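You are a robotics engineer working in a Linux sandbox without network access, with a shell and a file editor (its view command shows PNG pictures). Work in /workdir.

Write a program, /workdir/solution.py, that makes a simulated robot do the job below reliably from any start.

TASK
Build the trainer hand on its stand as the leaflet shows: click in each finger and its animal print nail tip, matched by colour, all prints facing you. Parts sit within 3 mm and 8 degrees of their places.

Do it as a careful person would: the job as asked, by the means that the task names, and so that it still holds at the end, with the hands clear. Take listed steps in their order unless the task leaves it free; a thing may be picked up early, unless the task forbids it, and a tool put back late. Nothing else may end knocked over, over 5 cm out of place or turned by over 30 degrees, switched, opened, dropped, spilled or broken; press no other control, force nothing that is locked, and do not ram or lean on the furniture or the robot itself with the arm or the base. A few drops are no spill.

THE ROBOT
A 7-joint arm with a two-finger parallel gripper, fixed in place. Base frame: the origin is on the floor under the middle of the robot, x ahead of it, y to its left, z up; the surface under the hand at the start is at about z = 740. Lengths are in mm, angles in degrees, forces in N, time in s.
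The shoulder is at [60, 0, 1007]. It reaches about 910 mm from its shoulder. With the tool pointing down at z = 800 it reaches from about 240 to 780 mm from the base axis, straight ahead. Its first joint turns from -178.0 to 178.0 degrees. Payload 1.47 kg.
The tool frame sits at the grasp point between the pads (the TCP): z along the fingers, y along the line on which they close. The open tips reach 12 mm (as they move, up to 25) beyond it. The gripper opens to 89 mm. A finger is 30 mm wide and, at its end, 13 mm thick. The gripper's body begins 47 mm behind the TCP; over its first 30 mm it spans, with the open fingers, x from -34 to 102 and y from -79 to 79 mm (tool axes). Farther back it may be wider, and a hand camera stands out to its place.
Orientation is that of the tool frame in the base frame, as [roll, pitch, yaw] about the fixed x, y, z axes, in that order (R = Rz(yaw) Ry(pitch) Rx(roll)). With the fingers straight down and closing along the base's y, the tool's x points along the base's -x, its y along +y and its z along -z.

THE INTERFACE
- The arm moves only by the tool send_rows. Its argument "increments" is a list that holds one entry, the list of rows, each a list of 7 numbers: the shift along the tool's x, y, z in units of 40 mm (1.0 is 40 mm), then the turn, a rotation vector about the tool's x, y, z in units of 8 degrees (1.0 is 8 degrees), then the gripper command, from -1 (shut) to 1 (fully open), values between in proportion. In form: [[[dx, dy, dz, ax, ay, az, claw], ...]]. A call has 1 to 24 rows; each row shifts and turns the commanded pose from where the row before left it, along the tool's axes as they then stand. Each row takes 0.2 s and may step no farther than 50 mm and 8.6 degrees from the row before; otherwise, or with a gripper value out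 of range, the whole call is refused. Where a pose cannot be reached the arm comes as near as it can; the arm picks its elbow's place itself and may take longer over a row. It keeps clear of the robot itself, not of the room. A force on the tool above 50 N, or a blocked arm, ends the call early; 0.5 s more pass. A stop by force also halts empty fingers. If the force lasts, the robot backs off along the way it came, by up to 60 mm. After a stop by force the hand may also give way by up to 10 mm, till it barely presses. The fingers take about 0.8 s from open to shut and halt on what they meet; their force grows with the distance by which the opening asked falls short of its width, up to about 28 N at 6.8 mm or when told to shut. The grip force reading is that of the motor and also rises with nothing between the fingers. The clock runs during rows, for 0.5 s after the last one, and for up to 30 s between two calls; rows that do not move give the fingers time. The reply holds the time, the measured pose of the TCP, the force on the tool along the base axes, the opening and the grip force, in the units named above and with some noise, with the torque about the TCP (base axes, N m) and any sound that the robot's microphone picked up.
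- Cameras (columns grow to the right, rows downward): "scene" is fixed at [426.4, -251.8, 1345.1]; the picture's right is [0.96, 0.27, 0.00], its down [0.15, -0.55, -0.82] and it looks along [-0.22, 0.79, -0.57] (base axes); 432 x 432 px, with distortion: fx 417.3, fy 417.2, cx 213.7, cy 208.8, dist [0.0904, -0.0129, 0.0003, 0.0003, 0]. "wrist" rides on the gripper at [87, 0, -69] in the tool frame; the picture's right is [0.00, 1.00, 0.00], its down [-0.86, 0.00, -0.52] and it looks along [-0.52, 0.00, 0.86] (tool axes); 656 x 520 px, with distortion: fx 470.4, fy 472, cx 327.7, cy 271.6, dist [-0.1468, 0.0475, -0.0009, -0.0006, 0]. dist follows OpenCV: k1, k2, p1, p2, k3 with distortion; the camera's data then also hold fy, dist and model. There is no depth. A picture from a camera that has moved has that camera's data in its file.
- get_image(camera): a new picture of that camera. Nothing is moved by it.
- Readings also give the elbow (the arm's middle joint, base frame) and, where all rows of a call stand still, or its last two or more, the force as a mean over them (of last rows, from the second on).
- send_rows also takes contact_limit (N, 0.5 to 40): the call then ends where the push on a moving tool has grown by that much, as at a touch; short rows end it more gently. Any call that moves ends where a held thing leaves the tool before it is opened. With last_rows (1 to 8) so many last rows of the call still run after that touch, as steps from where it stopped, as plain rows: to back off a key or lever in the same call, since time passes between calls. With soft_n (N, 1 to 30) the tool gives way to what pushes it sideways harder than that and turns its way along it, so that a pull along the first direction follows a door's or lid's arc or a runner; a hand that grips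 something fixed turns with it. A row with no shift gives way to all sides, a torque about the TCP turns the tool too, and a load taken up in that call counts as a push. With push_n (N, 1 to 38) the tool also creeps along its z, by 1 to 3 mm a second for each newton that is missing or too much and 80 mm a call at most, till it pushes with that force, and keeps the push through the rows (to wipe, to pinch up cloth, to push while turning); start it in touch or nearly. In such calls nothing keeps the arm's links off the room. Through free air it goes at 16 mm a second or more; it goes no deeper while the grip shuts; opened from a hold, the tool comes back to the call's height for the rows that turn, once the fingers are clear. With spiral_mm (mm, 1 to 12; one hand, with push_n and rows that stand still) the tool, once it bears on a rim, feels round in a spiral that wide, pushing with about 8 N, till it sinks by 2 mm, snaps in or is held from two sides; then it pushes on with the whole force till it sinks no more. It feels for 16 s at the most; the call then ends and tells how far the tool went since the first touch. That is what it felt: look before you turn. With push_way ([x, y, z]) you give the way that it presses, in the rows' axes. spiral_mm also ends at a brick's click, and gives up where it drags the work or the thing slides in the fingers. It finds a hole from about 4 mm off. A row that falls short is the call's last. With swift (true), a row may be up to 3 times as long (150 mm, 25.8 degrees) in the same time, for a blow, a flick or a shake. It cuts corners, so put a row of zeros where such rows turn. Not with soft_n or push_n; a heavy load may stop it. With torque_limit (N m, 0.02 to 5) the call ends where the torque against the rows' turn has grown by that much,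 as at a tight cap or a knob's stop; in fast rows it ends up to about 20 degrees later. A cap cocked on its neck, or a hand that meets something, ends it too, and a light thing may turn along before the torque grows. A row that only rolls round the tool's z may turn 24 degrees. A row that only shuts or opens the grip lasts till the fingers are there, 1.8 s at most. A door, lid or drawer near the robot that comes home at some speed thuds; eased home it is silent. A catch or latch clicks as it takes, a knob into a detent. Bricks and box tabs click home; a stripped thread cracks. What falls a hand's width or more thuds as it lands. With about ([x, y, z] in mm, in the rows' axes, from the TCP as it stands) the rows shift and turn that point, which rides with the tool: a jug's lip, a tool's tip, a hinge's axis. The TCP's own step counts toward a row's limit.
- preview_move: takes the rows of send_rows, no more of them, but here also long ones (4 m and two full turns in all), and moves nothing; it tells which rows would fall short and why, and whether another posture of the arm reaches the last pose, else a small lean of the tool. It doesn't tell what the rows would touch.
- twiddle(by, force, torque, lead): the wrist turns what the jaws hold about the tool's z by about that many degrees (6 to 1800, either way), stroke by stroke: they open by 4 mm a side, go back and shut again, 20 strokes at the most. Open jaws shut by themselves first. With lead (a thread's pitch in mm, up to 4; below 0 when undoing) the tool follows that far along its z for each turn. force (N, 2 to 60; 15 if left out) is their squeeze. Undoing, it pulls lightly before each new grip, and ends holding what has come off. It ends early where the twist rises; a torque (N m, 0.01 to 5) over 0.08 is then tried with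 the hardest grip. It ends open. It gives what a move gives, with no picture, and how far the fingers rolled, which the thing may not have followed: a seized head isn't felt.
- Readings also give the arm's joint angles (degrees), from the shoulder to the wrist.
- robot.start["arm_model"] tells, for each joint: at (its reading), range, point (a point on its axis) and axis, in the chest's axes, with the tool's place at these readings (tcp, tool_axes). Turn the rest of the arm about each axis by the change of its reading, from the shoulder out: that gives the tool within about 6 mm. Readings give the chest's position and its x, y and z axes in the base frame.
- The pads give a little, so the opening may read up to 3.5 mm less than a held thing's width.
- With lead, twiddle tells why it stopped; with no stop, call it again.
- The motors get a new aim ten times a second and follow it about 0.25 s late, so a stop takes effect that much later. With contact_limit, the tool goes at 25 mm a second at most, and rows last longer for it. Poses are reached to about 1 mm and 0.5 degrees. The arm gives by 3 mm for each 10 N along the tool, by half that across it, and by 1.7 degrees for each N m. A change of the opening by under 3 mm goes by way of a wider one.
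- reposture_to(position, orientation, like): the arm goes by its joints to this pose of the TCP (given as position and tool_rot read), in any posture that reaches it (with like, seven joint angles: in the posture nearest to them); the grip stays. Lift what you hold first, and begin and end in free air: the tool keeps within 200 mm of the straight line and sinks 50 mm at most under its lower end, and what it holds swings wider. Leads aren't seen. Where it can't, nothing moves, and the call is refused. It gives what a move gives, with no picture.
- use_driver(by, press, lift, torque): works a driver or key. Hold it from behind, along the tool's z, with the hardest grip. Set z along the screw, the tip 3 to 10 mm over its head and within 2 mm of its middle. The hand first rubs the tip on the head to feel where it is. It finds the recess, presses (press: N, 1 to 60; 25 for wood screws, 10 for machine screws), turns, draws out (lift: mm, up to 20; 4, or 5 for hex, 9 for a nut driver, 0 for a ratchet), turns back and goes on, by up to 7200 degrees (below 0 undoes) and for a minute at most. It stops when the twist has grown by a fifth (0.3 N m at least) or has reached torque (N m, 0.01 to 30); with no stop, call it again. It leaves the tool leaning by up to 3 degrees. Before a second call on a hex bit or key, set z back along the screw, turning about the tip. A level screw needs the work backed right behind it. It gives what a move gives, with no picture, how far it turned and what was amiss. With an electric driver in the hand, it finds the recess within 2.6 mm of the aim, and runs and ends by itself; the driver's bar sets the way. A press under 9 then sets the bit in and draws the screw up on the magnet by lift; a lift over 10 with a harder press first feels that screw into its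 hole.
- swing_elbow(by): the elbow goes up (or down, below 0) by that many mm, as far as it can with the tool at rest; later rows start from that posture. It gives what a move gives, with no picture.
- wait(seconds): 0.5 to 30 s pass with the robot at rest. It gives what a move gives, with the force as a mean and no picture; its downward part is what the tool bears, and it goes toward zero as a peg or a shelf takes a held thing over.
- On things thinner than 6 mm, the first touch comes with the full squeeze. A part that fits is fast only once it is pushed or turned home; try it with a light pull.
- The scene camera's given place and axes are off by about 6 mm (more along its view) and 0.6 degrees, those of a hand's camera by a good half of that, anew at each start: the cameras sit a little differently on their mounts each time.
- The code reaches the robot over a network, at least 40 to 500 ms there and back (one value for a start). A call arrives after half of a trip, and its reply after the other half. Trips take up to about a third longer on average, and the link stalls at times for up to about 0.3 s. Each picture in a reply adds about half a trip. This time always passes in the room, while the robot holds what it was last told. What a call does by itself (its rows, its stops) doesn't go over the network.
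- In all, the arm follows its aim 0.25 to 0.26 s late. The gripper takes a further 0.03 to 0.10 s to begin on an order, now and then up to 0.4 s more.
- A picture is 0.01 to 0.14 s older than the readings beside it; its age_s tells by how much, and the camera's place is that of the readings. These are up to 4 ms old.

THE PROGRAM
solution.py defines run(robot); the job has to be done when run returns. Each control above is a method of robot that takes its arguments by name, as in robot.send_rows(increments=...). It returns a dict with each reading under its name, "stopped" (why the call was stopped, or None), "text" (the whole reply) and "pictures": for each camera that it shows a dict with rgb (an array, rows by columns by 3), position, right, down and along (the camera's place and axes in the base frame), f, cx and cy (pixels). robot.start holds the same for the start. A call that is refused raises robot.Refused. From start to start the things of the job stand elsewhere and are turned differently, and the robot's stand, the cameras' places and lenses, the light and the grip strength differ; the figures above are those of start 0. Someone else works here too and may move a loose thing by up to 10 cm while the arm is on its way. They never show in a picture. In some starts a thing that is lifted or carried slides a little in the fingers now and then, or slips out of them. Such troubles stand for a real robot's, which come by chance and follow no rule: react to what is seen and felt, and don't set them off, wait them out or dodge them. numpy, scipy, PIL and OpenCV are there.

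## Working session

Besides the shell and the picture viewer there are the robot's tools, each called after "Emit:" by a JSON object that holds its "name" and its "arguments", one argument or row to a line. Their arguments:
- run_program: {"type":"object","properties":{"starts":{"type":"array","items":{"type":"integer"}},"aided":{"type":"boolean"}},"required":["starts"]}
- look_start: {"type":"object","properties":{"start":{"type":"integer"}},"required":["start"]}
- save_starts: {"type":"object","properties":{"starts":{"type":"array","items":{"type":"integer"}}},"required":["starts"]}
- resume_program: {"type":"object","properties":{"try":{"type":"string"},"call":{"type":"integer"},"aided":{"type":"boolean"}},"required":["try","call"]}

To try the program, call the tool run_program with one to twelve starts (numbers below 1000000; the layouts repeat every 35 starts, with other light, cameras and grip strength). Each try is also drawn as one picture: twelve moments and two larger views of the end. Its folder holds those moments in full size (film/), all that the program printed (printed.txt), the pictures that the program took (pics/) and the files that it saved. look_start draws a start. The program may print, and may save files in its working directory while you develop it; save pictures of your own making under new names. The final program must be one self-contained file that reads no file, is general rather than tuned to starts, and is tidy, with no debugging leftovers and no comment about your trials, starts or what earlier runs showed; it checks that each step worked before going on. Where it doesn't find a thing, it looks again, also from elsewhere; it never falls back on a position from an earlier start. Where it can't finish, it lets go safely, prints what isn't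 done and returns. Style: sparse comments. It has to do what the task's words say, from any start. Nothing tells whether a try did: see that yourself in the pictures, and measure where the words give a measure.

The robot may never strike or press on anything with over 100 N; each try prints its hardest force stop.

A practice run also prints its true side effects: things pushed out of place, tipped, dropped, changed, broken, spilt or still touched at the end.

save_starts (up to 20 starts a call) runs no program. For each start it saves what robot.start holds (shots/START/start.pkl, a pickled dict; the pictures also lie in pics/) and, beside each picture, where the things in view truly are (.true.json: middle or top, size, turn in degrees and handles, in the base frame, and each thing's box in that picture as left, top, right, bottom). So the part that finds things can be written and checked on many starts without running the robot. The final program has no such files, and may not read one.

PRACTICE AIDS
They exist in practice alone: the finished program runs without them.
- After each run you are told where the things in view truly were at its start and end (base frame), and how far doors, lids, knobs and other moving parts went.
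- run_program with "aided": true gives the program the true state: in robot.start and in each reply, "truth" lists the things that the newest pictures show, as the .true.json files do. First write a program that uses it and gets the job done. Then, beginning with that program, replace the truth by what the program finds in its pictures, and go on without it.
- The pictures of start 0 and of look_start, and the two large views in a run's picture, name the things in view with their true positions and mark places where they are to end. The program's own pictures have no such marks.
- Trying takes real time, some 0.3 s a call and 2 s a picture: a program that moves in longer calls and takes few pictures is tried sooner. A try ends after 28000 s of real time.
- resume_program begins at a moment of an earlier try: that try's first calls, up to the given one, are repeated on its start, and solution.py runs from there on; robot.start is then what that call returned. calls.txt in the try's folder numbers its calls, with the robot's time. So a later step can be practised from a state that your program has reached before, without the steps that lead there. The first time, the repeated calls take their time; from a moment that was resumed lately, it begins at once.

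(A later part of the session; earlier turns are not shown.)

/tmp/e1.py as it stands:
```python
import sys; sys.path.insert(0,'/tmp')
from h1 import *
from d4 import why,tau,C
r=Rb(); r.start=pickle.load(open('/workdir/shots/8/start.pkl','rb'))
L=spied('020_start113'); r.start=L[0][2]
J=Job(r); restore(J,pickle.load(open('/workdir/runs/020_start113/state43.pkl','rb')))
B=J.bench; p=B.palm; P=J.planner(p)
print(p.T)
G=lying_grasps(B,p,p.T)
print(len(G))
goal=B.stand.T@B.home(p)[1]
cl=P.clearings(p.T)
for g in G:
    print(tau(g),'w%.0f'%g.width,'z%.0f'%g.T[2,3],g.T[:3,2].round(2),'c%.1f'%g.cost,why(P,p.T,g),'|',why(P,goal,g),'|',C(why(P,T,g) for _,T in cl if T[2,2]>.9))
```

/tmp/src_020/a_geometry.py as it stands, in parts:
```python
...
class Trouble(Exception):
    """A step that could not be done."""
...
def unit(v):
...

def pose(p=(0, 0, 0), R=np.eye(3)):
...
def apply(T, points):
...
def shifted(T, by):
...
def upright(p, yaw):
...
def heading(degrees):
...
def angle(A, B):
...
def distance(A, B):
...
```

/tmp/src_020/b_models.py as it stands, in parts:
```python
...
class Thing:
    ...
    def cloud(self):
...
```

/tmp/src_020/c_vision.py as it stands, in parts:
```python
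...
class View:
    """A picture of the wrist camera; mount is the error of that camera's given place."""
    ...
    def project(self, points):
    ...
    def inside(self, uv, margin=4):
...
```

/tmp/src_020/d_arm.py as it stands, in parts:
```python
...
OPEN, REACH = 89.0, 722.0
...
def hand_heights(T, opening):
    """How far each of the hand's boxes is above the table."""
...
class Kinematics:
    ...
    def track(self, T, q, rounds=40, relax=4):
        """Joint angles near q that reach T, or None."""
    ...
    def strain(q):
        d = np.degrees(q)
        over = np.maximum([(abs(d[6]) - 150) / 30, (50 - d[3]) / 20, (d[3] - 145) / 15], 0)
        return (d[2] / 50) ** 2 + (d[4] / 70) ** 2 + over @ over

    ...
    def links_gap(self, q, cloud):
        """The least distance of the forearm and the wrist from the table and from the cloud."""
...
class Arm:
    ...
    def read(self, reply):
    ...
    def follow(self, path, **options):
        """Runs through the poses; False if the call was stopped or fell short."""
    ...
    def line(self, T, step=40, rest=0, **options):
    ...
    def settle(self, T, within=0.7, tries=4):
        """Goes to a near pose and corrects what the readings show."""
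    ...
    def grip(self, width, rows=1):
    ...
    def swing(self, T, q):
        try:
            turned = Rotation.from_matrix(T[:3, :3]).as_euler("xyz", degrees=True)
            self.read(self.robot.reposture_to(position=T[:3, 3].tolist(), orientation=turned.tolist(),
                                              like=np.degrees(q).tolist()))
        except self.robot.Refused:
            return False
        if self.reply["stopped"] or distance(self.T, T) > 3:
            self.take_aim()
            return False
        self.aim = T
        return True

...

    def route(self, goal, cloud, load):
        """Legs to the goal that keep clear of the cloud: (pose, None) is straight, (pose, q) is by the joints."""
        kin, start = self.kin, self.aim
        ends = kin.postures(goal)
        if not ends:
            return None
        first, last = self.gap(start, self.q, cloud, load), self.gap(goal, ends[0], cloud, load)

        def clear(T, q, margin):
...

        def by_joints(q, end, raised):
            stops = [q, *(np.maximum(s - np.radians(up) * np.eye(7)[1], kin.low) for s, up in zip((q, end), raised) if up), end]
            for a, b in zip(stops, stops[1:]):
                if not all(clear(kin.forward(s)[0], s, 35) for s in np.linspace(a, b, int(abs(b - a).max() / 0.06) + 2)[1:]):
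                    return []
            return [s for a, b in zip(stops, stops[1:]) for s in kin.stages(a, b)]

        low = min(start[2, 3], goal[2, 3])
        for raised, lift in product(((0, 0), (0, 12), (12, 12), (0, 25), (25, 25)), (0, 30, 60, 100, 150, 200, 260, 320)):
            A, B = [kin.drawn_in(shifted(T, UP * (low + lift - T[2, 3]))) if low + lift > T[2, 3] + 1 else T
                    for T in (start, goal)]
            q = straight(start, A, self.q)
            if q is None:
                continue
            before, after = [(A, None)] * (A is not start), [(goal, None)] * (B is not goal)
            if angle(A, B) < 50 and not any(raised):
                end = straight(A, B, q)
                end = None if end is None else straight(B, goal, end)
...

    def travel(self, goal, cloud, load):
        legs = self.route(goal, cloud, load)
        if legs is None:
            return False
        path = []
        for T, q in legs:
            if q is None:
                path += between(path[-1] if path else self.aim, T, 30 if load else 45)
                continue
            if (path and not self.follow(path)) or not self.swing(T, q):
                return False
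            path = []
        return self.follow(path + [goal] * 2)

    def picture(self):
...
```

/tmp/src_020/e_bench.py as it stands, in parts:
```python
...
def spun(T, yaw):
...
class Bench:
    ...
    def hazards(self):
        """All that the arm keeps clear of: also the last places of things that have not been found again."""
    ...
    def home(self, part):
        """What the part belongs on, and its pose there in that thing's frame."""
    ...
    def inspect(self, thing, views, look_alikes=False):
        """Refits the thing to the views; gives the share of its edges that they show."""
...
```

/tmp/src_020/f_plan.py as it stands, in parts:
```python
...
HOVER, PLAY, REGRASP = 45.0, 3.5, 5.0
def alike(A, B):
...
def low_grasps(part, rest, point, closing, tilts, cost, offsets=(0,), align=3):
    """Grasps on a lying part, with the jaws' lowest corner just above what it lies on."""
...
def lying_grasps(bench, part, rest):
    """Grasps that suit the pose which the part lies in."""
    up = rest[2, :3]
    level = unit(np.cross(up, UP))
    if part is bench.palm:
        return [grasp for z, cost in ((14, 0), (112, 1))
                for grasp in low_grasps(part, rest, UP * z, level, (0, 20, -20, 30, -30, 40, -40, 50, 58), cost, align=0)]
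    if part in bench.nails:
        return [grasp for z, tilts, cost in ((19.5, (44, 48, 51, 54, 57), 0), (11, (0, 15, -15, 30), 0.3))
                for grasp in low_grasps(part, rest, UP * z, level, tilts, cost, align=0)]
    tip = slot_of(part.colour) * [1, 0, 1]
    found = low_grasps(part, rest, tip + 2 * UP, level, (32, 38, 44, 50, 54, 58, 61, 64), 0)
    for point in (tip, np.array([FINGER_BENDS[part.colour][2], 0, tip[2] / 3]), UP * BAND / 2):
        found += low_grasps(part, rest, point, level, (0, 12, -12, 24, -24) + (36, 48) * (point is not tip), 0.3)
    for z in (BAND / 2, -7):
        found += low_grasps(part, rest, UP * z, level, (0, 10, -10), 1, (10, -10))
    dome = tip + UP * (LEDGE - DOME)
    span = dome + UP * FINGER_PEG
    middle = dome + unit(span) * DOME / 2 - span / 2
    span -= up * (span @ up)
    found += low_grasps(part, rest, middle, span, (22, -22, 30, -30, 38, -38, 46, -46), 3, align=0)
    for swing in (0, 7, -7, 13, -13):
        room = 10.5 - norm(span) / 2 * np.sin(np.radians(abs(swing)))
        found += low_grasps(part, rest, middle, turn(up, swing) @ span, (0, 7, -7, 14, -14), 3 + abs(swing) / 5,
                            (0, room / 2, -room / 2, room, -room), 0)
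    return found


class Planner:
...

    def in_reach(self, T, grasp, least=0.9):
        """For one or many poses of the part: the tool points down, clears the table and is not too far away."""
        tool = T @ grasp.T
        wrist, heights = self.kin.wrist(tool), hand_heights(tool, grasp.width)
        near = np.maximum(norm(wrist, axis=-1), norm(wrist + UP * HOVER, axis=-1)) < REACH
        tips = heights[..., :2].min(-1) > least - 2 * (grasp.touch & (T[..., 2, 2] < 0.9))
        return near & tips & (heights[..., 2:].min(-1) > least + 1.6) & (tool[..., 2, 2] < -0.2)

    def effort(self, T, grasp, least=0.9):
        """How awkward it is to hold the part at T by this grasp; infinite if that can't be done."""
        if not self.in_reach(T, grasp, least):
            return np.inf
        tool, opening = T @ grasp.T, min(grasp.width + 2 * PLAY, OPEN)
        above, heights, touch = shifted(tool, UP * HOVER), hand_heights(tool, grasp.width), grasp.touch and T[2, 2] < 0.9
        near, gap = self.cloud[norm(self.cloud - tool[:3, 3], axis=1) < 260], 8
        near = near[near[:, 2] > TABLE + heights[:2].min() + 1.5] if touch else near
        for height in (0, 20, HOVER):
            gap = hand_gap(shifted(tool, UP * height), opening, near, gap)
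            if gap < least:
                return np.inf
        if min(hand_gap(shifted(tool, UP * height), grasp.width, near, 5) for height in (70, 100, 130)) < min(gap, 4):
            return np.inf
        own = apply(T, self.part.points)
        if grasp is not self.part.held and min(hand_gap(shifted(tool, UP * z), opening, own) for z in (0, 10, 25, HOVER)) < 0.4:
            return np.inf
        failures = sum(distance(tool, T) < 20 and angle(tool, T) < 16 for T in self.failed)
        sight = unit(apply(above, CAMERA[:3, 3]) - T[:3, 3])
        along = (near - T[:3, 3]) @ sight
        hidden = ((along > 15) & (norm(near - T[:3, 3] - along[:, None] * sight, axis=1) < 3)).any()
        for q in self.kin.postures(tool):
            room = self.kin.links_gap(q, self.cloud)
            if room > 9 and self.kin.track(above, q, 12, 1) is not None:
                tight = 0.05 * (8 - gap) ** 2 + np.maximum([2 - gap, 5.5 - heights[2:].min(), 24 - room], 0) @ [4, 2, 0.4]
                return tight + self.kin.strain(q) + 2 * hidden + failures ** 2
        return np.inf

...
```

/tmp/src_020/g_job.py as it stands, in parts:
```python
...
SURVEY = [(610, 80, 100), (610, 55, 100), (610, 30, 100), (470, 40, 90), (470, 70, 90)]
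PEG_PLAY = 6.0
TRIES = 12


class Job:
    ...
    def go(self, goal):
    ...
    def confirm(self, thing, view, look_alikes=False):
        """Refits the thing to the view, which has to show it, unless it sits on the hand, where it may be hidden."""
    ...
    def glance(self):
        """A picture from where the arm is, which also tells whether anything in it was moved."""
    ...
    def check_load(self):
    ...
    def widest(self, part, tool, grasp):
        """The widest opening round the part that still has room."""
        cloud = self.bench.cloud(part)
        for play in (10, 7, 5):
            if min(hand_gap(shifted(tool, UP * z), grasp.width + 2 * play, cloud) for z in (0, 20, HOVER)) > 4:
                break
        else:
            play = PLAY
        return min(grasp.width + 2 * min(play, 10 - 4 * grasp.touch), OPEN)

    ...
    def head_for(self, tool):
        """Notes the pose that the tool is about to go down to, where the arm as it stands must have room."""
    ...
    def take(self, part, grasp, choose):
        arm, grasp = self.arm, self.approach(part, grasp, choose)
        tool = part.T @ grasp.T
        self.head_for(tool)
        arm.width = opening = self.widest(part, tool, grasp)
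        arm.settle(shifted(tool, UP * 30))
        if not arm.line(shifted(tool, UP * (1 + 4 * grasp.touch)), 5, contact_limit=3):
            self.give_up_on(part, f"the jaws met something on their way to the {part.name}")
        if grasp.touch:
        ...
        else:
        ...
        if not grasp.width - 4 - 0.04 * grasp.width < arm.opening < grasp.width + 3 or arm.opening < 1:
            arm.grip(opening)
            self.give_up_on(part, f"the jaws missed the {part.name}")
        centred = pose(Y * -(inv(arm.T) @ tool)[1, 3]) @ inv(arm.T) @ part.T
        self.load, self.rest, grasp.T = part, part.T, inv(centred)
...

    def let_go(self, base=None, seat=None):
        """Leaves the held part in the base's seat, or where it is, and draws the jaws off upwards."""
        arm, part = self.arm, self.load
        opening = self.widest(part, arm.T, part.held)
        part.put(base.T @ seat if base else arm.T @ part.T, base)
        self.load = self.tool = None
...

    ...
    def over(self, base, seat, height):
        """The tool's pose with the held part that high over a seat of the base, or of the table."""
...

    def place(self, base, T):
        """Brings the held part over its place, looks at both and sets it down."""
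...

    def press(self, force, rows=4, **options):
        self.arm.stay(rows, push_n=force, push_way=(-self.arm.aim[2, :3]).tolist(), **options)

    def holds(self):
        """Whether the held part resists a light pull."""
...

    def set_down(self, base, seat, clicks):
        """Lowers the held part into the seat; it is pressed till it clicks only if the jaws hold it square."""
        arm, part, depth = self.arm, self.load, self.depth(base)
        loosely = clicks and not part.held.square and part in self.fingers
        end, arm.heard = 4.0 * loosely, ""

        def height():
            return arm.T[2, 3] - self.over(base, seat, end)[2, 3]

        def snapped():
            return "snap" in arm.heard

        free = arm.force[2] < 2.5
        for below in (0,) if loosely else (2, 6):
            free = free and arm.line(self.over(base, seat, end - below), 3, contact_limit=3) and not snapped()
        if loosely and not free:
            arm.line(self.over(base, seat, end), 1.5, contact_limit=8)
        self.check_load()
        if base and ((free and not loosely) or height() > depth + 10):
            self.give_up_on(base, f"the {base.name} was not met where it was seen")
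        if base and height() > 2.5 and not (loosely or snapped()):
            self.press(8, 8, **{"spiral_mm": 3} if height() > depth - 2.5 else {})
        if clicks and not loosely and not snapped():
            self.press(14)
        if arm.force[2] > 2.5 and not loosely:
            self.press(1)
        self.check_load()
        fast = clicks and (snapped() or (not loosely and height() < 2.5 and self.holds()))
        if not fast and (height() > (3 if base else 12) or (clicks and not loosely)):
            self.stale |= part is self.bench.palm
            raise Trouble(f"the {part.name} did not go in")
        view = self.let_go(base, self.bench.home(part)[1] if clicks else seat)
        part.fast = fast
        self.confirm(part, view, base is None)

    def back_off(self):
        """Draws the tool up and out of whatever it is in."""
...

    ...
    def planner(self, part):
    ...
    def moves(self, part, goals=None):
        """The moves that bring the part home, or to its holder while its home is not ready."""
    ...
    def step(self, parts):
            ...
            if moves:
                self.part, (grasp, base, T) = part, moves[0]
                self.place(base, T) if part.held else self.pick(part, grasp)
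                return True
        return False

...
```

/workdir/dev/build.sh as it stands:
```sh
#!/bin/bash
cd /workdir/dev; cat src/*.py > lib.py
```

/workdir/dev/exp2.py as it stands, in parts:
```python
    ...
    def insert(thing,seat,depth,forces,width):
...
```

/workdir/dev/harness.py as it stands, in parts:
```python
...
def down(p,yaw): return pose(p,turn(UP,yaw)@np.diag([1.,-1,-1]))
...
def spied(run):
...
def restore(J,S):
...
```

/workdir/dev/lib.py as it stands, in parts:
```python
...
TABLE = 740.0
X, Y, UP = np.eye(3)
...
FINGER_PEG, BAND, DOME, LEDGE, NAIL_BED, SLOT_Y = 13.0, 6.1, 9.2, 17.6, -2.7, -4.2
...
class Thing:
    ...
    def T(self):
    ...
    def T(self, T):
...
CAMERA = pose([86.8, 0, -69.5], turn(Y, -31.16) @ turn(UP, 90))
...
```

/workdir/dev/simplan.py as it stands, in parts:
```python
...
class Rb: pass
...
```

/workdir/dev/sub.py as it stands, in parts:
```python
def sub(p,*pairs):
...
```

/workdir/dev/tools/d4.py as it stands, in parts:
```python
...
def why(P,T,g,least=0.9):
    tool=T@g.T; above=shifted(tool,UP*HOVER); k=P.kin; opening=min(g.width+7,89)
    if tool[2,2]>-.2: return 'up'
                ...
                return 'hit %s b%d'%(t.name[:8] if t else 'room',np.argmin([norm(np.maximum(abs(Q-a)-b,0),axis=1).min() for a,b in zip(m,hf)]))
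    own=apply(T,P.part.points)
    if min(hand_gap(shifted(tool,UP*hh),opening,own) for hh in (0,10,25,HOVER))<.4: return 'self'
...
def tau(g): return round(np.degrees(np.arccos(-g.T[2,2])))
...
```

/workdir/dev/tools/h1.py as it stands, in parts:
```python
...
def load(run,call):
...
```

```bash
cd /workdir/runs; grep -h -E "contact_limit.*stopped" 019_start101/out.txt 019_start78/out.txt 020_start109/out.txt | grep -E "o1[6-9]\." | sed -E 's/ +/ /g; s/p\[[^]]*\]//' | cut -c1-200 | head -20; cat > /tmp/e3.py <<'E'
from harness import *
L=spied('020_start113')
for n,kw,r in L:
    if kw.get('contact_limit') : print(r['text'][:900]); break
E
/tmp/py /tmp/e3.py; grep -h "hardest" 019_start*/printed.txt 020_start*/printed.txt | head
```

```text
 {'contact_limit': 3} dz8.0 188s  f[ 0.4 -0.6 0.6] m[0.03, -0.01, -0.01] o17.2 {'stopped': 'stopped in row 4: the force on the tool chang'}
 {'contact_limit': 8} dz7.0 190s  f[-0.7 1.1 2.9] m[-0.02, 0.01, -0.04] o17.2 {'stopped': 'stopped in row 6: the force on the tool chang'}
 {'contact_limit': 3} dz8.8 205s  f[ 0. -0.2 0.7] m[0.0, -0.05, 0.02] o17.2 {'stopped': 'stopped in row 4: the force on the tool chang'}
 {'contact_limit': 8} dz6.7 206s  f[-1.6 -0.1 2.5] m[-0.01, 0.0, -0.06] o17.2 {'stopped': 'stopped in row 5: the force on the tool chang'}
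 {'contact_limit': 3} dz5.1 225s  f[ 0.9 -0.4 -1.8] m[-0.02, -0.01, 0.0] o17.2 {'stopped': 'stopped in row 4: the force on the tool chang'}
 {'contact_limit': 3} dz6.4 538s  f[-0.5 -0.2 -1.1] m[0.02, -0.04, -0.02] o16.9 {'stopped': 'stopped in row 4: the force on the tool chang'}
 {'contact_limit': 3} dz7.0 130s  f[ 0.6 -0.1 0.8] m[0.03, -0.01, 0.0] o16.7 {'stopped': 'stopped in row 4: the force on the tool chang'}
 {'contact_limit': 3} dz7.5 142s  f[-1.4 0.6 0.8] m[-0.02, 0.0, -0.01] o16.7 {'stopped': 'stopped in row 4: the force on the tool chang'}
 {'contact_limit': 8} dz6.4 144s  f[-1.2 0.8 2.1] m[-0.03, 0.07, -0.02] o16.7 {'stopped': 'stopped in row 6: the force on the tool chang'}
 {'contact_limit': 3} dz2.6 259s  f[-0.6 0.3 0.7] m[-0.03, -0.02, 0.0] o19.4 {'stopped': 'stopped in row 2: the force on the tool chang'}
 {'contact_limit': 3} dz1.5 354s  f[0.3 0.5 0.1] m[0.0, 0.01, 0.04] o17.6 {'stopped': 'stopped in row 2: the force on the tool chang'}
 {'contact_limit': 3} dz6.3 393s  f[-0.1 0.2 0.9] m[0.0, -0.01, 0.05] o16.9 {'stopped': 'stopped in row 4: the force on the tool chang'}
 {'contact_limit': 3} dz12.8 207s  f[0. 1. 0.5] m[0.09, 0.01, 0.03] o16.8 {'stopped': 'stopped in row 4: the force on the tool chang'}
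 {'contact_limit': 3} dz2.8 244s  f[0.1 0.1 0.5] m[0.01, 0.0, 0.0] o16.8 {'stopped': 'stopped in row 6: the force on the tool chang'}
 {'contact_limit': 3} dz1.6 297s  f[ 0.8 -0.2 0.4] m[-0.03, 0.02, -0.05] o19.1 {'stopped': 'stopped in row 2: the force on the tool chang'}
 {'contact_limit': 3} dz1.1 526s  f[-0.1 0. 0.2] m[-0.02, 0.01, -0.02] o18.1 {'stopped': 'stopped in row 2: the force on the tool chang'}
 {'contact_limit': 3} dz8.5 565s  f[-1.2 0.2 0.7] m[-0.01, 0.03, -0.03] o16.9 {'stopped': 'stopped in row 3: the force on the tool chang'}
clock: 64.7
position: [239.1, 498.2, 858.8]
tool_rot: [180.0, 0.0, 46.2]
force: [0.4, -0.8, -0.5]
moment: [0.01, 0.0, 0.01]
opening: 43.1
gripper_force: 0.0
joint angles: [73.6, 18.5, -3.6, 112.0, 1.5, 49.6, 23.0]
elbow: [102.1, 136.8, 1269.5]
joints allow a turn about the tool's z of: [160.0, -210.0]
chest position: [-0.2, 0.1, 1007.1]
chest axes: [[1.0, 0.0, 0.0], [0.0, 1.0, 0.0], [0.0, 0.0, 1.0]]
```

```bash
cd /workdir/dev; cat > /tmp/ed.py <<'E'
from sub import sub
sub('d_arm.py',
('''        try:
            turned = Rotation.from_matrix(T[:3, :3]).as_euler("xyz", degrees=True)
            self.read(self.robot.reposture_to(position=T[:3, 3].tolist(), orientation=turned.tolist(),
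                                              like=np.degrees(q).tolist()))
        except self.robot.Refused:
            return False
''','''        turned = Rotation.from_matrix(T[:3, :3]).as_euler("xyz", degrees=True).tolist()
        self.read(self.robot.reposture_to(position=T[:3, 3].tolist(), orientation=turned, like=np.degrees(q).tolist()))
'''),
('def route(self, goal, cloud, load):','def route(self, goal, cloud, load, least_lift=0):'),
('''        low = min(start[2, 3], goal[2, 3])
        for raised, lift in product(((0, 0), (0, 12), (12, 12), (0, 25), (25, 25)), (0, 30, 60, 100, 150, 200, 260, 320)):
''','''        low, lifts = min(start[2, 3], goal[2, 3]) + least_lift, (0, 30, 60, 100, 150, 200, 260, 320)
        for raised, lift in product(((0, 0), (0, 12), (12, 12), (0, 25), (25, 25)), lifts):
'''),
('''    def travel(self, goal, cloud, load):
        legs = self.route(goal, cloud, load)
        if legs is None:
            return False
        path = []
''','''    def travel(self, goal, cloud, load):
        """Goes to the goal; where the robot declines a swing, a higher way is tried."""
        for least_lift in (0, 80, 160, 260):
            legs = self.route(goal, cloud, load, least_lift)
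            with suppress(self.robot.Refused):
                return legs is not None and self.take_legs(legs, load)
        return False

    def take_legs(self, legs, load):
        path = []
'''),
('return self.follow(path + [goal] * 2)','return self.follow(path + [legs[-1][0]] * 2)'),
('(50 - d[3]) / 20','(55 - d[3]) / 16'),
)
sub('f_plan.py',
('''        return [grasp for z, cost in ((14, 0), (112, 1))
                for grasp in low_grasps(part, rest, UP * z, level, (0, 20, -20, 30, -30, 40, -40, 50, 58), cost, align=0)]
''','''        return [grasp for z, cost in ((9, 0), (112, 1))
                for grasp in low_grasps(part, rest, UP * z, level, (0, 15, -15, 25, -25, 30, -30, 35, 45, 55), cost, align=0)]
'''),
('''    def in_reach(self, T, grasp, least=0.9):
        """For one or many poses of the part: the tool points down, clears the table and is not too far away."""
        tool = T @ grasp.T
''','''    def tool_at(self, T, grasp):
        """The tool's pose for one or many poses of the part, which is let go a little high if the jaws reach below it."""
        tool, on_foot = T @ grasp.T, (T[..., 2, 2] > 0.9) & (self.part is self.bench.palm)
        short = on_foot * (T[..., 2, 3] - TABLE) + 2.5 - hand_heights(tool, grasp.width)[..., :2].min(-1)
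        tool[..., 2, 3] += np.clip(short, 0, 12) * (on_foot | (grasp is self.part.held))
        return tool

    def in_reach(self, T, grasp, least=0.9):
        """For one or many poses of the part: the tool points down, clears the table and is not too far away."""
        tool = self.tool_at(T, grasp)
'''),
("tool, opening = T @ grasp.T, min(grasp.width + 2 * PLAY, OPEN)","tool, opening = self.tool_at(T, grasp), min(grasp.width + 2 * PLAY, OPEN)"),
("own = apply(T, self.part.points)","own = apply(tool @ inv(grasp.T), self.part.points)"),
('''            room = self.kin.links_gap(q, self.cloud)
            if room > 9 and self.kin.track(above, q, 12, 1) is not None:
''','''            room, lifted = self.kin.links_gap(q, self.cloud), self.kin.track(above, q, 12, 1)
            if room > 9 and lifted is not None:
'''),
("return tight + self.kin.strain(q) + 2 * hidden + failures ** 2","return tight + max(self.kin.strain(q), self.kin.strain(lifted)) + 2 * hidden + 2 * failures ** 2"),
)
s=open('src/g_job.py').read()
a=s.index('    def place(self, base, T):'); b=s.index('    def press(self')
s=s[:a]+'''    def check_grip(self, view):
        """Refits the held part; one that seems to have slid is looked at again, with less behind it in the picture."""
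        arm, bench, part = self.arm, self.bench, self.load
        before, points, eye = part.T, part.cloud, CAMERA[:3, 3]
        rays = cKDTree(unit(points - eye))

        def clutter(T):
            return (rays.query(unit(apply(inv(T), bench.cloud()) - eye), distance_upper_bound=0.05)[0] < 1).sum()

        share = bench.inspect(part, [view])
        if (share < 0.3 or norm(part.cloud - points, axis=1).max() > 2) and clutter(arm.aim):
            part.T = before
            aside = [shifted(arm.aim, UP * 20 + 60 * heading(azimuth)) for azimuth in range(0, 360, 45)]
            self.go(next((T for T in sorted(aside, key=clutter) if arm.route(T, bench.hazards(), part)), arm.aim))
            share = bench.inspect(part, [arm.picture()])
        part.T = part.T if share > 0.3 else before
        part.held.T = inv(part.T)
        return share > 0.3

    def place(self, base, T):
        """Brings the held part over its place, looks at both and sets it down."""
        arm, bench, part = self.arm, self.bench, self.load
        seat, depth = inv(base.T) @ T if base else T, self.depth(base)
        self.tool = planned = self.over(base, seat, 0)
        self.go(self.over(base, seat, depth + 25))
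        self.tool, view = None, self.glance()
        if base:
            self.confirm(base, view)
            if not alike(planned, self.over(base, seat, 0)):
                return
        edge_on, self.tool = part in bench.nails and part.held.square, planned
        if not edge_on and not self.check_grip(view) and base:
            raise Trouble(f"the {part.name} does not sit well in the jaws")
        if not self.feasible(base, seat):
            raise Trouble(f"the {part.name} can't be set down as it sits in the jaws")
        if distance(arm.aim, self.over(base, seat, depth + 25)) > 6 or angle(arm.aim, self.over(base, seat, 0)) > 6:
            self.go(self.over(base, seat, depth + 25))
        self.head_for(self.over(base, seat, 0))
        if arm.line(self.over(base, seat, depth + 4), 5, contact_limit=3) and base:
            arm.settle(self.over(base, seat, depth + 3), 0.5)
        if base and not part.held.square and part not in bench.nails:
            self.feel_in(base, seat)
        else:
            self.set_down(base, seat, base is bench.home(part)[0] and part is not bench.palm)

    def feasible(self, base, seat):
        return self.planner(self.load).effort(base.T @ seat if base else seat, self.load.held, 0.1) < np.inf

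    def feel_in(self, base, seat):
        """Drops a part that could swivel in the jaws into its seat, short of the click; on the rim it is tried aside."""
        arm, part, depth = self.arm, self.load, self.depth(base)
        end = max(self.planner(part).tool_at(base.T @ seat, part.held)[2, 3] - self.over(base, seat, 0)[2, 3], 4)
        arm.heard = ""
        for k, (x, y, yaw) in enumerate(PECKS):
            aside = shifted(seat, np.array([x, y, 0]) * depth / FINGER_PEG)
            aside = spun(aside, yaw * self.feasible(base, spun(aside, yaw)))
            if k:
                arm.line(shifted(arm.aim, UP * (depth + 3 - self.height(base, seat))), 3)
                arm.settle(self.over(base, aside, depth + 3), 0.5)
            if not arm.line(self.over(base, aside, end), 3, contact_limit=3):
                arm.line(self.over(base, aside, end), 1.5, contact_limit=6)
            self.check_load()
            if self.height(base, seat) < depth - 6:
                return self.leave(base, seat, "snap" in arm.heard)
            if self.height(base, seat) > depth + 2.5:
                break
        raise Trouble(f"the {part.name} did not go in")

'''+s[b:]
a=s.index('    def set_down(self'); b=s.index('    def back_off(self')
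s=s[:a]+'''    def set_down(self, base, seat, clicks):
        """Lowers the held part onto the table or into the seat, where it may have to be pressed till it clicks."""
        arm, part, depth = self.arm, self.load, self.depth(base)
        arm.heard, free = "", arm.force[2] < 2.5

        def snapped():
            return "snap" in arm.heard

        for below in (2, 6, 12):
            free = free and arm.line(self.over(base, seat, -below), 3, contact_limit=3) and not snapped()
        self.check_load()
        if free or self.height(base, seat) > depth + (10 if base else 15):
            self.stale = True
            raise Trouble(f"the {part.name} did not come down where it should")
        if base and self.height(base, seat) > 2.5 and not snapped():
            self.press(8, 8, **{"spiral_mm": 3} if self.height(base, seat) > depth - 2.5 else {})
        if clicks and not snapped():
            self.press(14)
        if arm.force[2] > 2.5:
            self.press(1)
        self.check_load()
        fast = clicks and (snapped() or (self.height(base, seat) < 2.5 and self.holds()))
        if base and not fast and (clicks or self.height(base, seat) > 3):
            self.stale |= part is self.bench.palm
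            raise Trouble(f"the {part.name} did not go in")
        self.leave(base, seat, fast)

    def leave(self, base, seat, fast):
        part, view = self.load, self.let_go(base, seat)
        part.fast = fast
        self.confirm(part, view, base is None)

'''+s[b:]
open('src/g_job.py','w').write(s)
sub('g_job.py',
('''    def check_grip(self, view):''','''    def height(self, base, seat):
        return self.arm.T[2, 3] - self.over(base, seat, 0)[2, 3]

    def check_grip(self, view):'''),
('PEG_PLAY = 6.0\n','''PEG_PLAY = 6.0
PECKS = [(0, 0, 0), (0, 0, 9), (0, 0, -9), (1.4, 0, 0), (-1.4, 0, 0), (0, 1.2, 0), (0, -1.2, 0),
         (1.2, 1.2, 8), (-1.2, -1.2, -8), (1.2, -1.2, 8), (-1.2, 1.2, -8)]
'''),
('''                self.part, (grasp, base, T) = part, moves[0]
''','''                self.part, (grasp, base, T) = part, moves[0]
                self.setbacks[part] += 0.25
'''),
)
E
/tmp/py /tmp/ed.py && ./build.sh && /tmp/py /tmp/e1.py | cut -c1-150 && cat > /tmp/e4.py <<'E'
import sys; sys.path.insert(0,'/tmp')
from simplan import *
from d4 import why,tau,C
r=Rb(); r.start=pickle.load(open('/workdir/shots/8/start.pkl','rb'))
J=Job(r); restore(J,pickle.load(open('/workdir/runs/020_start113/state43.pkl','rb')))
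B=J.bench; p=B.palm; T0=p.T
for yaw in range(0,360,45):
    p.T=pose(T0[:3,3]+T0[:3,2]*60)@upright([0,0,0],yaw)@pose(-T0[:3,3]-T0[:3,2]*60)@T0
    t0=time.time(); print(yaw,[(b and b.name,tau(g),round(g.width),round(T[2,2],1)) for g,b,T in J.moves(p)],round(time.time()-t0,1))
E
/tmp/py /tmp/e4.py
```

```text
[[  0.9   -0.03   0.44 185.13]
 [ -0.44  -0.1    0.89 568.92]
 [  0.01  -0.99  -0.1  762.73]
 [  0.     0.     0.     1.  ]]
20
96 w61 z8 [-0.01  0.99  0.1 ] c0.0 ok | up | {'up': 48}
81 w61 z11 [-0.01  0.99 -0.16] c0.0 ok | up | {'up': 48}
111 w61 z5 [-0.01  0.94  0.35] c0.0 ok | up | {'up': 48}
71 w61 z13 [-0.01  0.94 -0.33] c0.0 ok | low8 | {'jawlow': 28, 'reach': 20}
121 w61 z2 [-0.01  0.86  0.51] c0.0 ok | up | {'up': 48}
66 w61 z12 [-0.01  0.91 -0.41] c0.0 noposture | low8 | {'jawlow': 28, 'reach': 20}
126 w61 z3 [-0.01  0.81  0.58] c0.0 ok | up | {'up': 48}
61 w61 z12 [-0.01  0.87 -0.49] c0.0 reach | low8 | {'jawlow': 29, 'reach': 19}
51 w61 z12 [-0.01  0.77 -0.63] c0.0 reach | low8 | {'jawlow': 30, 'reach': 18}
41 w66 z11 [-0.01  0.65 -0.76] c0.0 reach | low8 | {'jawlow': 31, 'reach': 17}
96 w61 z8 [-0.01  0.99  0.1 ] c0.0 ok | up | {'up': 48}
111 w61 z5 [-0.01  0.94  0.35] c0.0 ok | up | {'up': 48}
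81 w61 z11 [-0.01  0.99 -0.16] c0.0 ok | up | {'up': 48}
121 w61 z2 [-0.01  0.86  0.51] c0.0 ok | up | {'up': 48}
71 w61 z13 [-0.01  0.94 -0.33] c0.0 ok | low10 | {'jawlow': 28, 'reach': 20}
126 w61 z3 [-0.01  0.81  0.58] c0.0 ok | up | {'up': 48}
66 w61 z12 [-0.01  0.91 -0.41] c0.0 noposture | hit stand b0 | {'jawlow': 28, 'reach': 20}
131 w61 z4 [-0.01  0.76  0.65] c0.0 ok | up | {'up': 48}
141 w61 z3 [-0.01  0.63  0.77] c0.0 ok | up | {'up': 48}
151 w61 z4 [-0.01  0.49  0.87] c0.0 ok | up | {'up': 48}
0 [] 0.2
45 [] 0.7
90 [] 0.5
135 [] 0.2
180 [] 0.3
225 [] 0.3
270 [] 0.2
315 [] 0.2
```

```bash
cd /workdir/dev; sed -i 's/tool=T@g.T; above/tool=P.tool_at(T,g); above/; s/own=apply(T,P.part.points)/own=apply(tool@inv(g.T),P.part.points)/' /tmp/d4.py; /tmp/py - <<'E'
from sub import sub
sub('f_plan.py',('(0, 15, -15, 25, -25, 30, -30, 35, 45, 55)','(0, 15, -15, -22, -26, -30, -34, 35, 50, 60)'))
E
./build.sh; /tmp/py /tmp/e1.py | cut -c1-170 | grep -v "| up"
```

```text
[[  0.9   -0.03   0.44 185.13]
 [ -0.44  -0.1    0.89 568.92]
 [  0.01  -0.99  -0.1  762.73]
 [  0.     0.     0.     1.  ]]
20
61 w61 z12 [-0.01  0.87 -0.49] c0.0 reach | low8 | {'jawlow': 29, 'reach': 19}
46 w61 z12 [-0.01  0.72 -0.7 ] c0.0 reach | hit stand b0 | {'jawlow': 31, 'reach': 17}
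36 w67 z10 [-0.01  0.58 -0.81] c0.0 reach | hit stand b0 | {'jawlow': 32, 'reach': 16}
74 w61 z13 [-0.01  0.96 -0.28] c0.0 ok | self | {'low10': 28, 'reach': 20}
70 w61 z13 [-0.01  0.94 -0.35] c0.0 ok | self | {'low10': 28, 'reach': 20}
66 w61 z12 [-0.01  0.91 -0.41] c0.0 noposture | self | {'low0': 28, 'reach': 20}
62 w61 z12 [-0.01  0.88 -0.47] c0.0 reach | self | {'jawlow': 29, 'reach': 19}
```

```bash
cd /workdir/dev; cat > /tmp/e5.py <<'E'
import sys; sys.path.insert(0,'/tmp')
from h1 import *
L=spied('020_start113'); r=Rb(); r.start=L[0][2]; J=Job(r); restore(J,pickle.load(open('/workdir/runs/020_start113/state43.pkl','rb')))
B=J.bench; p=B.palm; ims=[]
for i in range(30,56):
    if L[i][0]=='get_image':
        v=View(L[i][2]['pictures']['wrist'],89,J.arm.mount,J.arm.tint)
        c=v.project(p.middle)
        if v.inside(c,70):
            xz=np.mgrid[135:-12:-0.3,-85:60:0.3]; P=np.stack([xz[1],0*xz[0],xz[0]],-1)
            uv=v.project(apply(p.T,P)).astype(np.float32); im=cv2.remap(v.rgb,uv,None,cv2.INTER_CUBIC)[...,::-1].copy()
            im=np.clip(im*1.4,0,255).astype(np.uint8)
            for z in range(0,50,10): cv2.line(im,(0,int((135-z)/.3)),(480,int((135-z)/.3)),(255,255,0),1)
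            for x in range(-60,50,10): cv2.line(im,(int((x+85)/.3),300),(int((x+85)/.3),480),(255,255,0),1)
            ims.append(im); print(i,apply(inv(p.T),v.T[:3,3]))
cv2.imwrite('/tmp/m.jpg',np.hstack(ims[:3]))
E
/tmp/py /tmp/e5.py
```

```text
33 [ -84.24 -408.39 -123.57]
35 [ 144.05 -409.22  -75.39]
41 [  16.73 -410.58 -152.29]
46 [  81.42 -408.28  -73.77]
54 [ 166.06 -412.5  -136.08]
```

View /tmp/m.jpg

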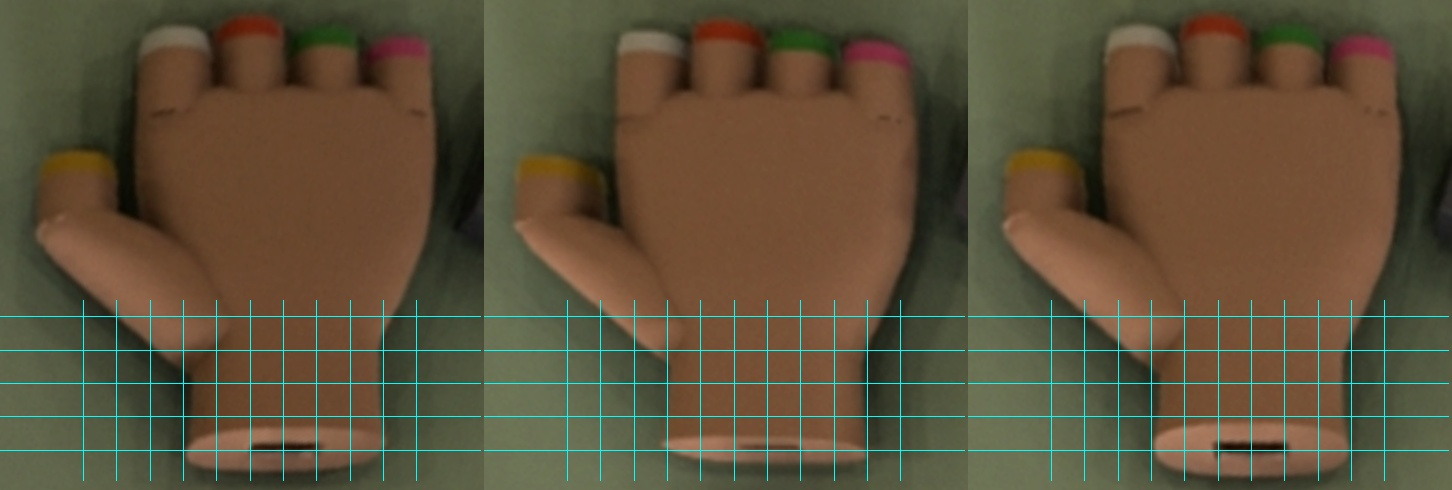

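```bash
cd /workdir/dev; /tmp/py - <<'E'
from sub import sub
sub('f_plan.py',('((9, 0), (112, 1))','((11, 0), (112, 1))'),
('''        own = apply(tool @ inv(grasp.T), self.part.points)
        if grasp is not self.part.held and min(''','''        own, only_placed = apply(T, self.part.points), grasp is self.part.held or distance(tool, T @ grasp.T) > 0
        if not only_placed and min('''))
sub('g_job.py',
('for play in (10, 7, 5):','for play in (14, 10, 7, 5)[int(grasp.width < 50):]:'),
('min(play, 10 - 4 * grasp.touch)','min(play, 14 - 8 * grasp.touch)'),
('''        opening = self.widest(part, arm.T, part.held)
''','''        opening, by_wrist = self.widest(part, arm.T, part.held), part is self.bench.palm and not part.held.square
'''),
('''        arm.grip(opening)
        arm.line(shifted(arm.aim, UP * HOVER), 10, 2)''','''        arm.grip(opening)
        arm.line(arm.aim @ pose(-UP * 50 * by_wrist), 10)
        arm.line(shifted(arm.aim, UP * HOVER), 10, 2)'''))
E
./build.sh; /tmp/py /tmp/e4.py; echo "import sys; sys.path.insert(0,'/workdir/dev')
from devrun import run" > ../solution.py; sed -n 26,32p ../runs/020_start113/calls.txt
```

```text
0 [(None, 74, 62, np.float64(-0.1)), (None, 62, 61, np.float64(1.0)), ('stand', 0, 23, np.float64(1.0))] 2.8
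45 [(None, 66, 61, np.float64(1.0)), ('stand', 0, 23, np.float64(1.0))] 4.0
90 [(None, 62, 61, np.float64(1.0)), ('stand', 0, 23, np.float64(1.0))] 1.3
135 [] 0.2
180 [(None, 62, 61, np.float64(1.0)), ('stand', 0, 23, np.float64(1.0))] 1.2
225 [(None, 62, 61, np.float64(1.0)), ('stand', 0, 23, np.float64(1.0))] 1.3
270 [(None, 62, 61, np.float64(1.0)), ('stand', 0, 23, np.float64(1.0))] 1.1
315 [(None, 62, 61, np.float64(1.0)), ('stand', 0, 23, np.float64(1.0))] 1.6
26 70.2 s send_rows
27 71.4 s reposture_to
28 72.7 s send_rows
29 73.7 s send_rows
30 74.6 s send_rows
31 76.4 s reposture_to
32 78.3 s send_rows
```

Emit:
{"name": "run_program", "arguments": {
  "starts": [113]
}}

```text
start 113: the program ran to its end; ended at 1595 s after 985 calls; force stops 0; side effects: none; picture: runs/022_start113/film.png
truly, at the start (base frame, mm): hand stand middle [295.0, 373.0, 761.0], turned -46.0 degrees; trainer palm middle [229.0, 489.0, 802.0], turned 46.0 degrees; trainer thumb middle [145.0, 376.0, 750.0], turned 156.0 degrees; leopard nail tip middle [518.0, 302.0, 771.0], turned -62.0 degrees; trainer index finger middle [344.0, 466.0, 750.0], turned 61.0 degrees; zebra nail tip middle [468.0, 395.0, 771.0], turned -62.0 degrees; trainer middle finger middle [328.0, 574.0, 789.0], turned -45.0 degrees; tiger nail tip middle [535.0, 271.0, 771.0], turned -62.0 degrees; trainer ring finger middle [422.0, 480.0, 786.0], turned -45.0 degrees; snake nail tip middle [501.0, 333.0, 771.0], turned -62.0 degrees; trainer little finger middle [444.0, 559.0, 749.0], turned -87.0 degrees; cheetah nail tip middle [484.0, 364.0, 771.0], turned -62.0 degrees
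truly, at the end (base frame, mm): hand stand middle [295.0, 373.0, 761.0], turned -46.0 degrees; trainer palm middle [285.0, 383.0, 820.0], turned -48.0 degrees; trainer thumb middle [250.0, 421.0, 861.0], turned -48.0 degrees; leopard nail tip middle [243.0, 422.0, 886.0], turned -45.0 degrees; trainer index finger middle [271.0, 398.0, 905.0], turned -48.0 degrees; zebra nail tip middle [468.0, 395.0, 771.0], turned -63.0 degrees; trainer middle finger middle [287.0, 381.0, 912.0], turned -47.0 degrees; tiger nail tip middle [283.0, 378.0, 948.0], turned -49.0 degrees; trainer ring finger middle [302.0, 364.0, 906.0], turned -48.0 degrees; snake nail tip middle [300.0, 359.0, 939.0], turned -49.0 degrees; trainer little finger middle [319.0, 345.0, 895.0], turned -47.0 degrees; cheetah nail tip middle [318.0, 339.0, 920.0], turned -49.0 degrees; finger holder middle [357.0, 542.0, 750.0], turned -44.0 degrees; tip holder middle [498.0, 331.0, 750.0], turned -62.0 degrees
Setback: the index finger did not go in
Setback: the index finger did not go in
Setback: the index finger did not go in
Setback: the index finger did not go in
Setback: the index finger did not go in
Setback: the little finger slipped out
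Setback: the zebra nail tip slipped out
Not fitted: zebra nail tip
```

```bash
cd /workdir/dev; W=130 /tmp/lg 022_start113 | grep -v locate | sed -n '1,135p' | cut -c1-120
```

```text
1:SURVEY @0s call 0
 shut_in [] 7s
 plan palm [stand t0 w23 c0.0] 0.4s
20:TAKE palm @54s call 16
 plan palm [stand t0 w23 c0.0] 0.1s
  dz0.3 79s p[239.1, 499.6, 858.2] o24.8 
25:PLACE palm stand @81s call 29
 cl3 dz4.1 98s p[295.3, 372.6, 876.5] o24.8 stop10 the force on the
 plan thumb [palm t32 w19 c0.0] 0.8s
32:TAKE thumb @102s call 44
 plan thumb [palm t38 w18 c0.0] 1.2s
  dz-0.2 128s p[159.9, 397.3, 767.7] o16.5 
37:PLACE thumb palm @129s call 56
 see#8 palm 0.54 d[-0.1 -1.0 0.9] r[0.1 0.2 0.2] 
 cl3 dz6.6 148s p[257.0, 439.9, 894.2] o16.5 stop4 the force on the
 cl6 dz5.7 150s p[256.5, 441.0, 893.3] o16.5 stop5 the force on the
 cl3 dz7.1 155s p[254.4, 440.3, 894.7] o16.5 stop3 the force on the
 cl6 dz6.5 156s p[254.2, 442.2, 894.1] o16.5 stop5 the force on the
 see#10 palm 0.48 d[-0.6 0.4 -0.1] r[0.1 -0.1 1.2] 
 plan thumb [palm t0 w11 c0.0] 0.6s
49:TAKE thumb @167s call 82
 plan thumb [palm t0 w11 c0.0] 0.8s
  dz0 183s p[246.6, 427.1, 903.4] o10.7 
 cl3 dz2.1 184s p[246.8, 426.9, 902.0] o10.7 stop2 the force on the, heard: snap
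 plan index [table t125 w18 c0.0, palm t49 w18 c0.0] 3.3s
59:TAKE index @189s call 95
 see#16 index 0.93 d[-0.2 -0.1 0.2] r[-6.3 0.1 3.5] 
 plan index [table t119 w18 c0.0, palm t49 w18 c0.0] 1.9s
  dz-0.4 219s p[359.7, 453.5, 770.7] o16.8 
64:PLACE index @221s call 111
 cl3 dz5.9 238s p[100.6, 491.5, 770.8] o16.8 stop2 the force on the
 see#18 index 0.97 d[-0.1 0.9 -1.6] r[6.5 1.1 -32.7] 
 plan index [palm t43 w18 c0.0] 0.9s
71:TAKE index @242s call 123
 see#19 index 0.90 d[0.7 0.1 -1.1] r[-0.4 0.1 9.1] 
 plan index [palm t43 w18 c0.0] 0.7s
  dz-0.1 266s p[89.2, 491.7, 769.4] o16.8 
76:PLACE index palm @268s call 135
 cl3 dz7.7 283s p[277.9, 419.4, 946.5] o16.8 stop4 the force on the
 cl6 dz6.6 284s p[278.0, 421.2, 945.4] o16.8 stop5 the force on the
 cl3 dz7.0 291s p[274.4, 420.6, 945.8] o16.8 stop4 the force on the
 cl6 dz6.6 292s p[274.0, 421.8, 945.4] o16.8 stop4 the force on the
 cl3 dz7.5 301s p[282.0, 419.2, 946.3] o16.8 stop4 the force on the
 cl6 dz7.1 302s p[282.1, 419.8, 945.9] o16.8 stop4 the force on the
 cl3 dz7.3 311s p[279.3, 419.7, 946.1] o16.8 stop4 the force on the
 cl6 dz6.5 313s p[279.4, 419.1, 945.3] o16.8 stop5 the force on the
 cl3 dz8.3 318s p[277.7, 421.6, 947.1] o16.8 stop3 the force on the
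 cl6 dz8.2 320s p[278.0, 421.9, 947.0] o16.8 stop4 the force on the
 cl3 dz8.3 325s p[279.3, 421.3, 947.1] o16.8 stop3 the force on the
 cl6 dz8.2 326s p[279.2, 421.2, 947.0] o16.8 stop4 the force on the
 cl3 dz6.6 332s p[278.0, 418.8, 945.4] o16.8 stop4 the force on the
 cl6 dz6.3 334s p[277.4, 420.4, 945.1] o16.8 stop4 the force on the
 cl3 dz8.0 339s p[277.1, 421.0, 946.8] o16.8 stop3 the force on the
 cl6 dz8.0 341s p[277.0, 421.1, 946.8] o16.8 stop4 the force on the
 cl3 dz7.9 349s p[279.7, 419.7, 946.7] o16.8 stop3 the force on the
 cl6 dz8.0 351s p[279.4, 420.0, 946.8] o16.8 stop4 the force on the
 cl3 dz7.0 356s p[275.3, 419.3, 945.8] o16.8 stop4 the force on the
 cl6 dz6.9 358s p[275.5, 419.4, 945.7] o16.8 stop4 the force on the
 cl3 dz8.2 366s p[282.3, 419.9, 947.0] o16.8 stop3 the force on the
 cl6 dz8.2 368s p[282.5, 419.6, 947.0] o16.8 stop4 the force on the
102: !! TROUBLE the index did not go in 368s p[282.5, 419.6, 947.0] o16.8 stop4 the force on the
103:PLACE index palm @370s call 211
 cl3 dz8.0 379s p[278.5, 420.5, 946.9] o16.8 stop4 the force on the
 cl6 dz6.6 381s p[278.6, 420.1, 945.5] o16.8 stop5 the force on the
 cl3 dz8.0 389s p[274.7, 421.8, 946.9] o16.8 stop3 the force on the
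 cl6 dz8.0 390s p[274.0, 422.3, 946.9] o16.8 stop4 the force on the
 cl3 dz8.3 399s p[281.8, 419.8, 947.2] o16.8 stop3 the force on the
 cl6 dz7.0 401s p[281.3, 420.2, 945.9] o16.8 stop5 the force on the
 cl3 dz7.4 409s p[278.8, 419.7, 946.3] o16.8 stop3 the force on the
 cl6 dz6.3 410s p[279.4, 421.0, 945.2] o16.8 stop4 the force on the
 cl3 dz8.3 419s p[277.7, 420.7, 947.2] o16.8 stop3 the force on the
 cl6 dz8.2 420s p[278.0, 421.1, 947.1] o16.8 stop3 the force on the
 cl3 dz8.0 426s p[279.5, 421.9, 946.9] o16.8 stop3 the force on the
 cl6 dz8.0 427s p[279.5, 421.9, 946.9] o16.8 stop3 the force on the
 cl3 dz8.0 436s p[277.5, 419.9, 946.9] o16.8 stop3 the force on the
 cl6 dz7.8 437s p[276.7, 420.5, 946.7] o16.8 stop4 the force on the
 cl3 dz8.0 442s p[277.7, 421.0, 946.9] o16.8 stop4 the force on the
 cl6 dz8.0 444s p[277.4, 421.2, 946.9] o16.8 stop4 the force on the
 cl3 dz8.0 449s p[280.0, 420.6, 946.9] o16.8 stop4 the force on the
 cl6 dz7.9 450s p[280.2, 420.0, 946.8] o16.8 stop4 the force on the
 cl3 dz6.9 459s p[275.2, 419.0, 945.8] o16.8 stop4 the force on the
 cl6 dz6.6 460s p[274.9, 419.6, 945.5] o16.8 stop4 the force on the
 cl3 dz8.2 466s p[281.9, 422.3, 947.1] o16.8 stop3 the force on the
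 cl6 dz8.1 468s p[281.7, 421.5, 947.0] o16.8 stop4 the force on the
129: !! TROUBLE the index did not go in 468s p[281.7, 421.5, 947.0] o16.8 stop4 the force on the
130:PLACE index palm @470s call 290
 see#25 index 0.69 d[-2.3 0.5 0.2] r[0.2 -1.3 0.3] held
 cl3 dz8.4 481s p[280.0, 423.4, 945.9] o16.8 stop3 the force on the
 cl6 dz8.3 482s p[279.6, 422.6, 945.8] o16.8 stop4 the force on the
 cl3 dz8.2 490s p[276.3, 424.1, 945.7] o16.8 stop3 the force on the
 cl6 dz8.1 492s p[276.3, 423.5, 945.6] o16.8 stop4 the force on the
 cl3 dz8.3 500s p[284.5, 419.7, 945.7] o16.8 stop3 the force on the
 cl6 dz8.2 502s p[284.5, 420.0, 945.6] o16.8 stop4 the force on the
 cl3 dz6.9 511s p[280.8, 419.5, 944.4] o16.8 stop4 the force on the
 cl6 dz6.6 512s p[281.0, 420.3, 944.1] o16.8 stop4 the force on the
 cl3 dz8.2 520s p[280.0, 422.1, 945.7] o16.8 stop3 the force on the
 cl6 dz7.9 522s p[279.7, 421.1, 945.4] o16.8 stop4 the force on the
 cl3 dz8.2 527s p[279.6, 422.5, 945.7] o16.8 stop3 the force on the
 cl6 dz8.1 528s p[280.1, 422.8, 945.6] o16.8 stop4 the force on the
 cl3 dz7.5 537s p[279.5, 420.9, 945.0] o16.8 stop4 the force on the
 cl6 dz6.5 538s p[279.2, 421.1, 944.0] o16.8 stop5 the force on the
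 cl3 dz8.3 545s p[277.7, 423.0, 945.8] o16.8 stop4 the force on the
 cl6 dz8.2 547s p[277.7, 423.4, 945.7] o16.8 stop4 the force on the
 cl3 dz7.0 556s p[282.3, 420.4, 944.5] o16.8 stop4 the force on the
 cl6 dz6.1 557s p[281.9, 419.8, 943.6] o16.8 stop5 the force on the
 cl3 dz8.3 563s p[276.5, 422.4, 945.8] o16.8 stop3 the force on the
 cl6 dz8.1 565s p[276.6, 422.0, 945.6] o16.8 stop4 the force on the
 cl3 dz8.4 573s p[283.1, 422.7, 945.8] o16.8 stop3 the force on the
 cl6 dz8.4 575s p[283.4, 422.3, 945.8] o16.8 stop4 the force on the
156: !! TROUBLE the index did not go in 575s p[283.4, 422.3, 945.8] o16.8 stop4 the force on the
157:PLACE index palm @577s call 374
 cl3 dz7.9 589s p[280.0, 422.3, 945.0] o16.8 stop4 the force on the
 cl6 dz7.3 590s p[279.4, 422.1, 944.4] o16.8 stop5 the force on the
 cl3 dz8.3 599s p[276.3, 425.5, 945.4] o16.8 stop3 the force on the
 cl6 dz8.3 600s p[275.3, 425.1, 945.4] o16.8 stop4 the force on the
 cl3 dz8.3 607s p[284.6, 420.6, 945.4] o16.8 stop3 the force on the
 cl6 dz8.3 608s p[285.6, 421.0, 945.4] o16.8 stop4 the force on the
 cl3 dz8.2 616s p[280.6, 422.1, 945.3] o16.8 stop3 the force on the
 cl6 dz8.1 618s p[280.5, 422.4, 945.2] o16.8 stop3 the force on the
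 cl3 dz8.3 625s p[279.3, 423.8, 945.4] o16.8 stop3 the force on the
 cl6 dz8.1 626s p[279.7, 424.7, 945.2] o16.8 stop4 the force on the
 cl3 dz8.2 634s p[280.7, 424.3, 945.3] o16.8 stop4 the force on the
 cl6 dz8.2 636s p[280.8, 423.8, 945.3] o16.8 stop4 the force on the
 cl3 dz6.5 644s p[279.4, 421.3, 943.6] o16.8 stop4 the force on the
 cl6 dz6.5 646s p[278.3, 423.1, 943.6] o16.8 stop4 the force on the
 cl3 dz8.2 654s p[278.1, 424.0, 945.3] o16.8 stop4 the force on the
 cl6 dz8.3 655s p[278.4, 423.7, 945.4] o16.8 stop4 the force on the
 cl3 dz8.2 662s p[281.9, 421.5, 945.3] o16.8 stop3 the force on the
 cl6 dz8.4 664s p[281.1, 421.1, 945.5] o16.8 stop4 the force on the
 cl3 dz7.0 669s p[276.5, 421.7, 944.1] o16.8 stop4 the force on the
 cl6 dz6.9 671s p[276.6, 422.3, 944.0] o16.8 stop4 the force on the
 cl3 dz8.1 679s p[284.1, 423.1, 945.2] o16.8 stop3 the force on the
 cl6 dz8.3 681s p[283.8, 424.5, 945.4] o16.8 stop4 the force on the
183: !! TROUBLE the index did not go in 681s p[283.8, 424.5, 945.4] o16.8 stop4 the force on the
184:PLACE index palm @683s call 457
```

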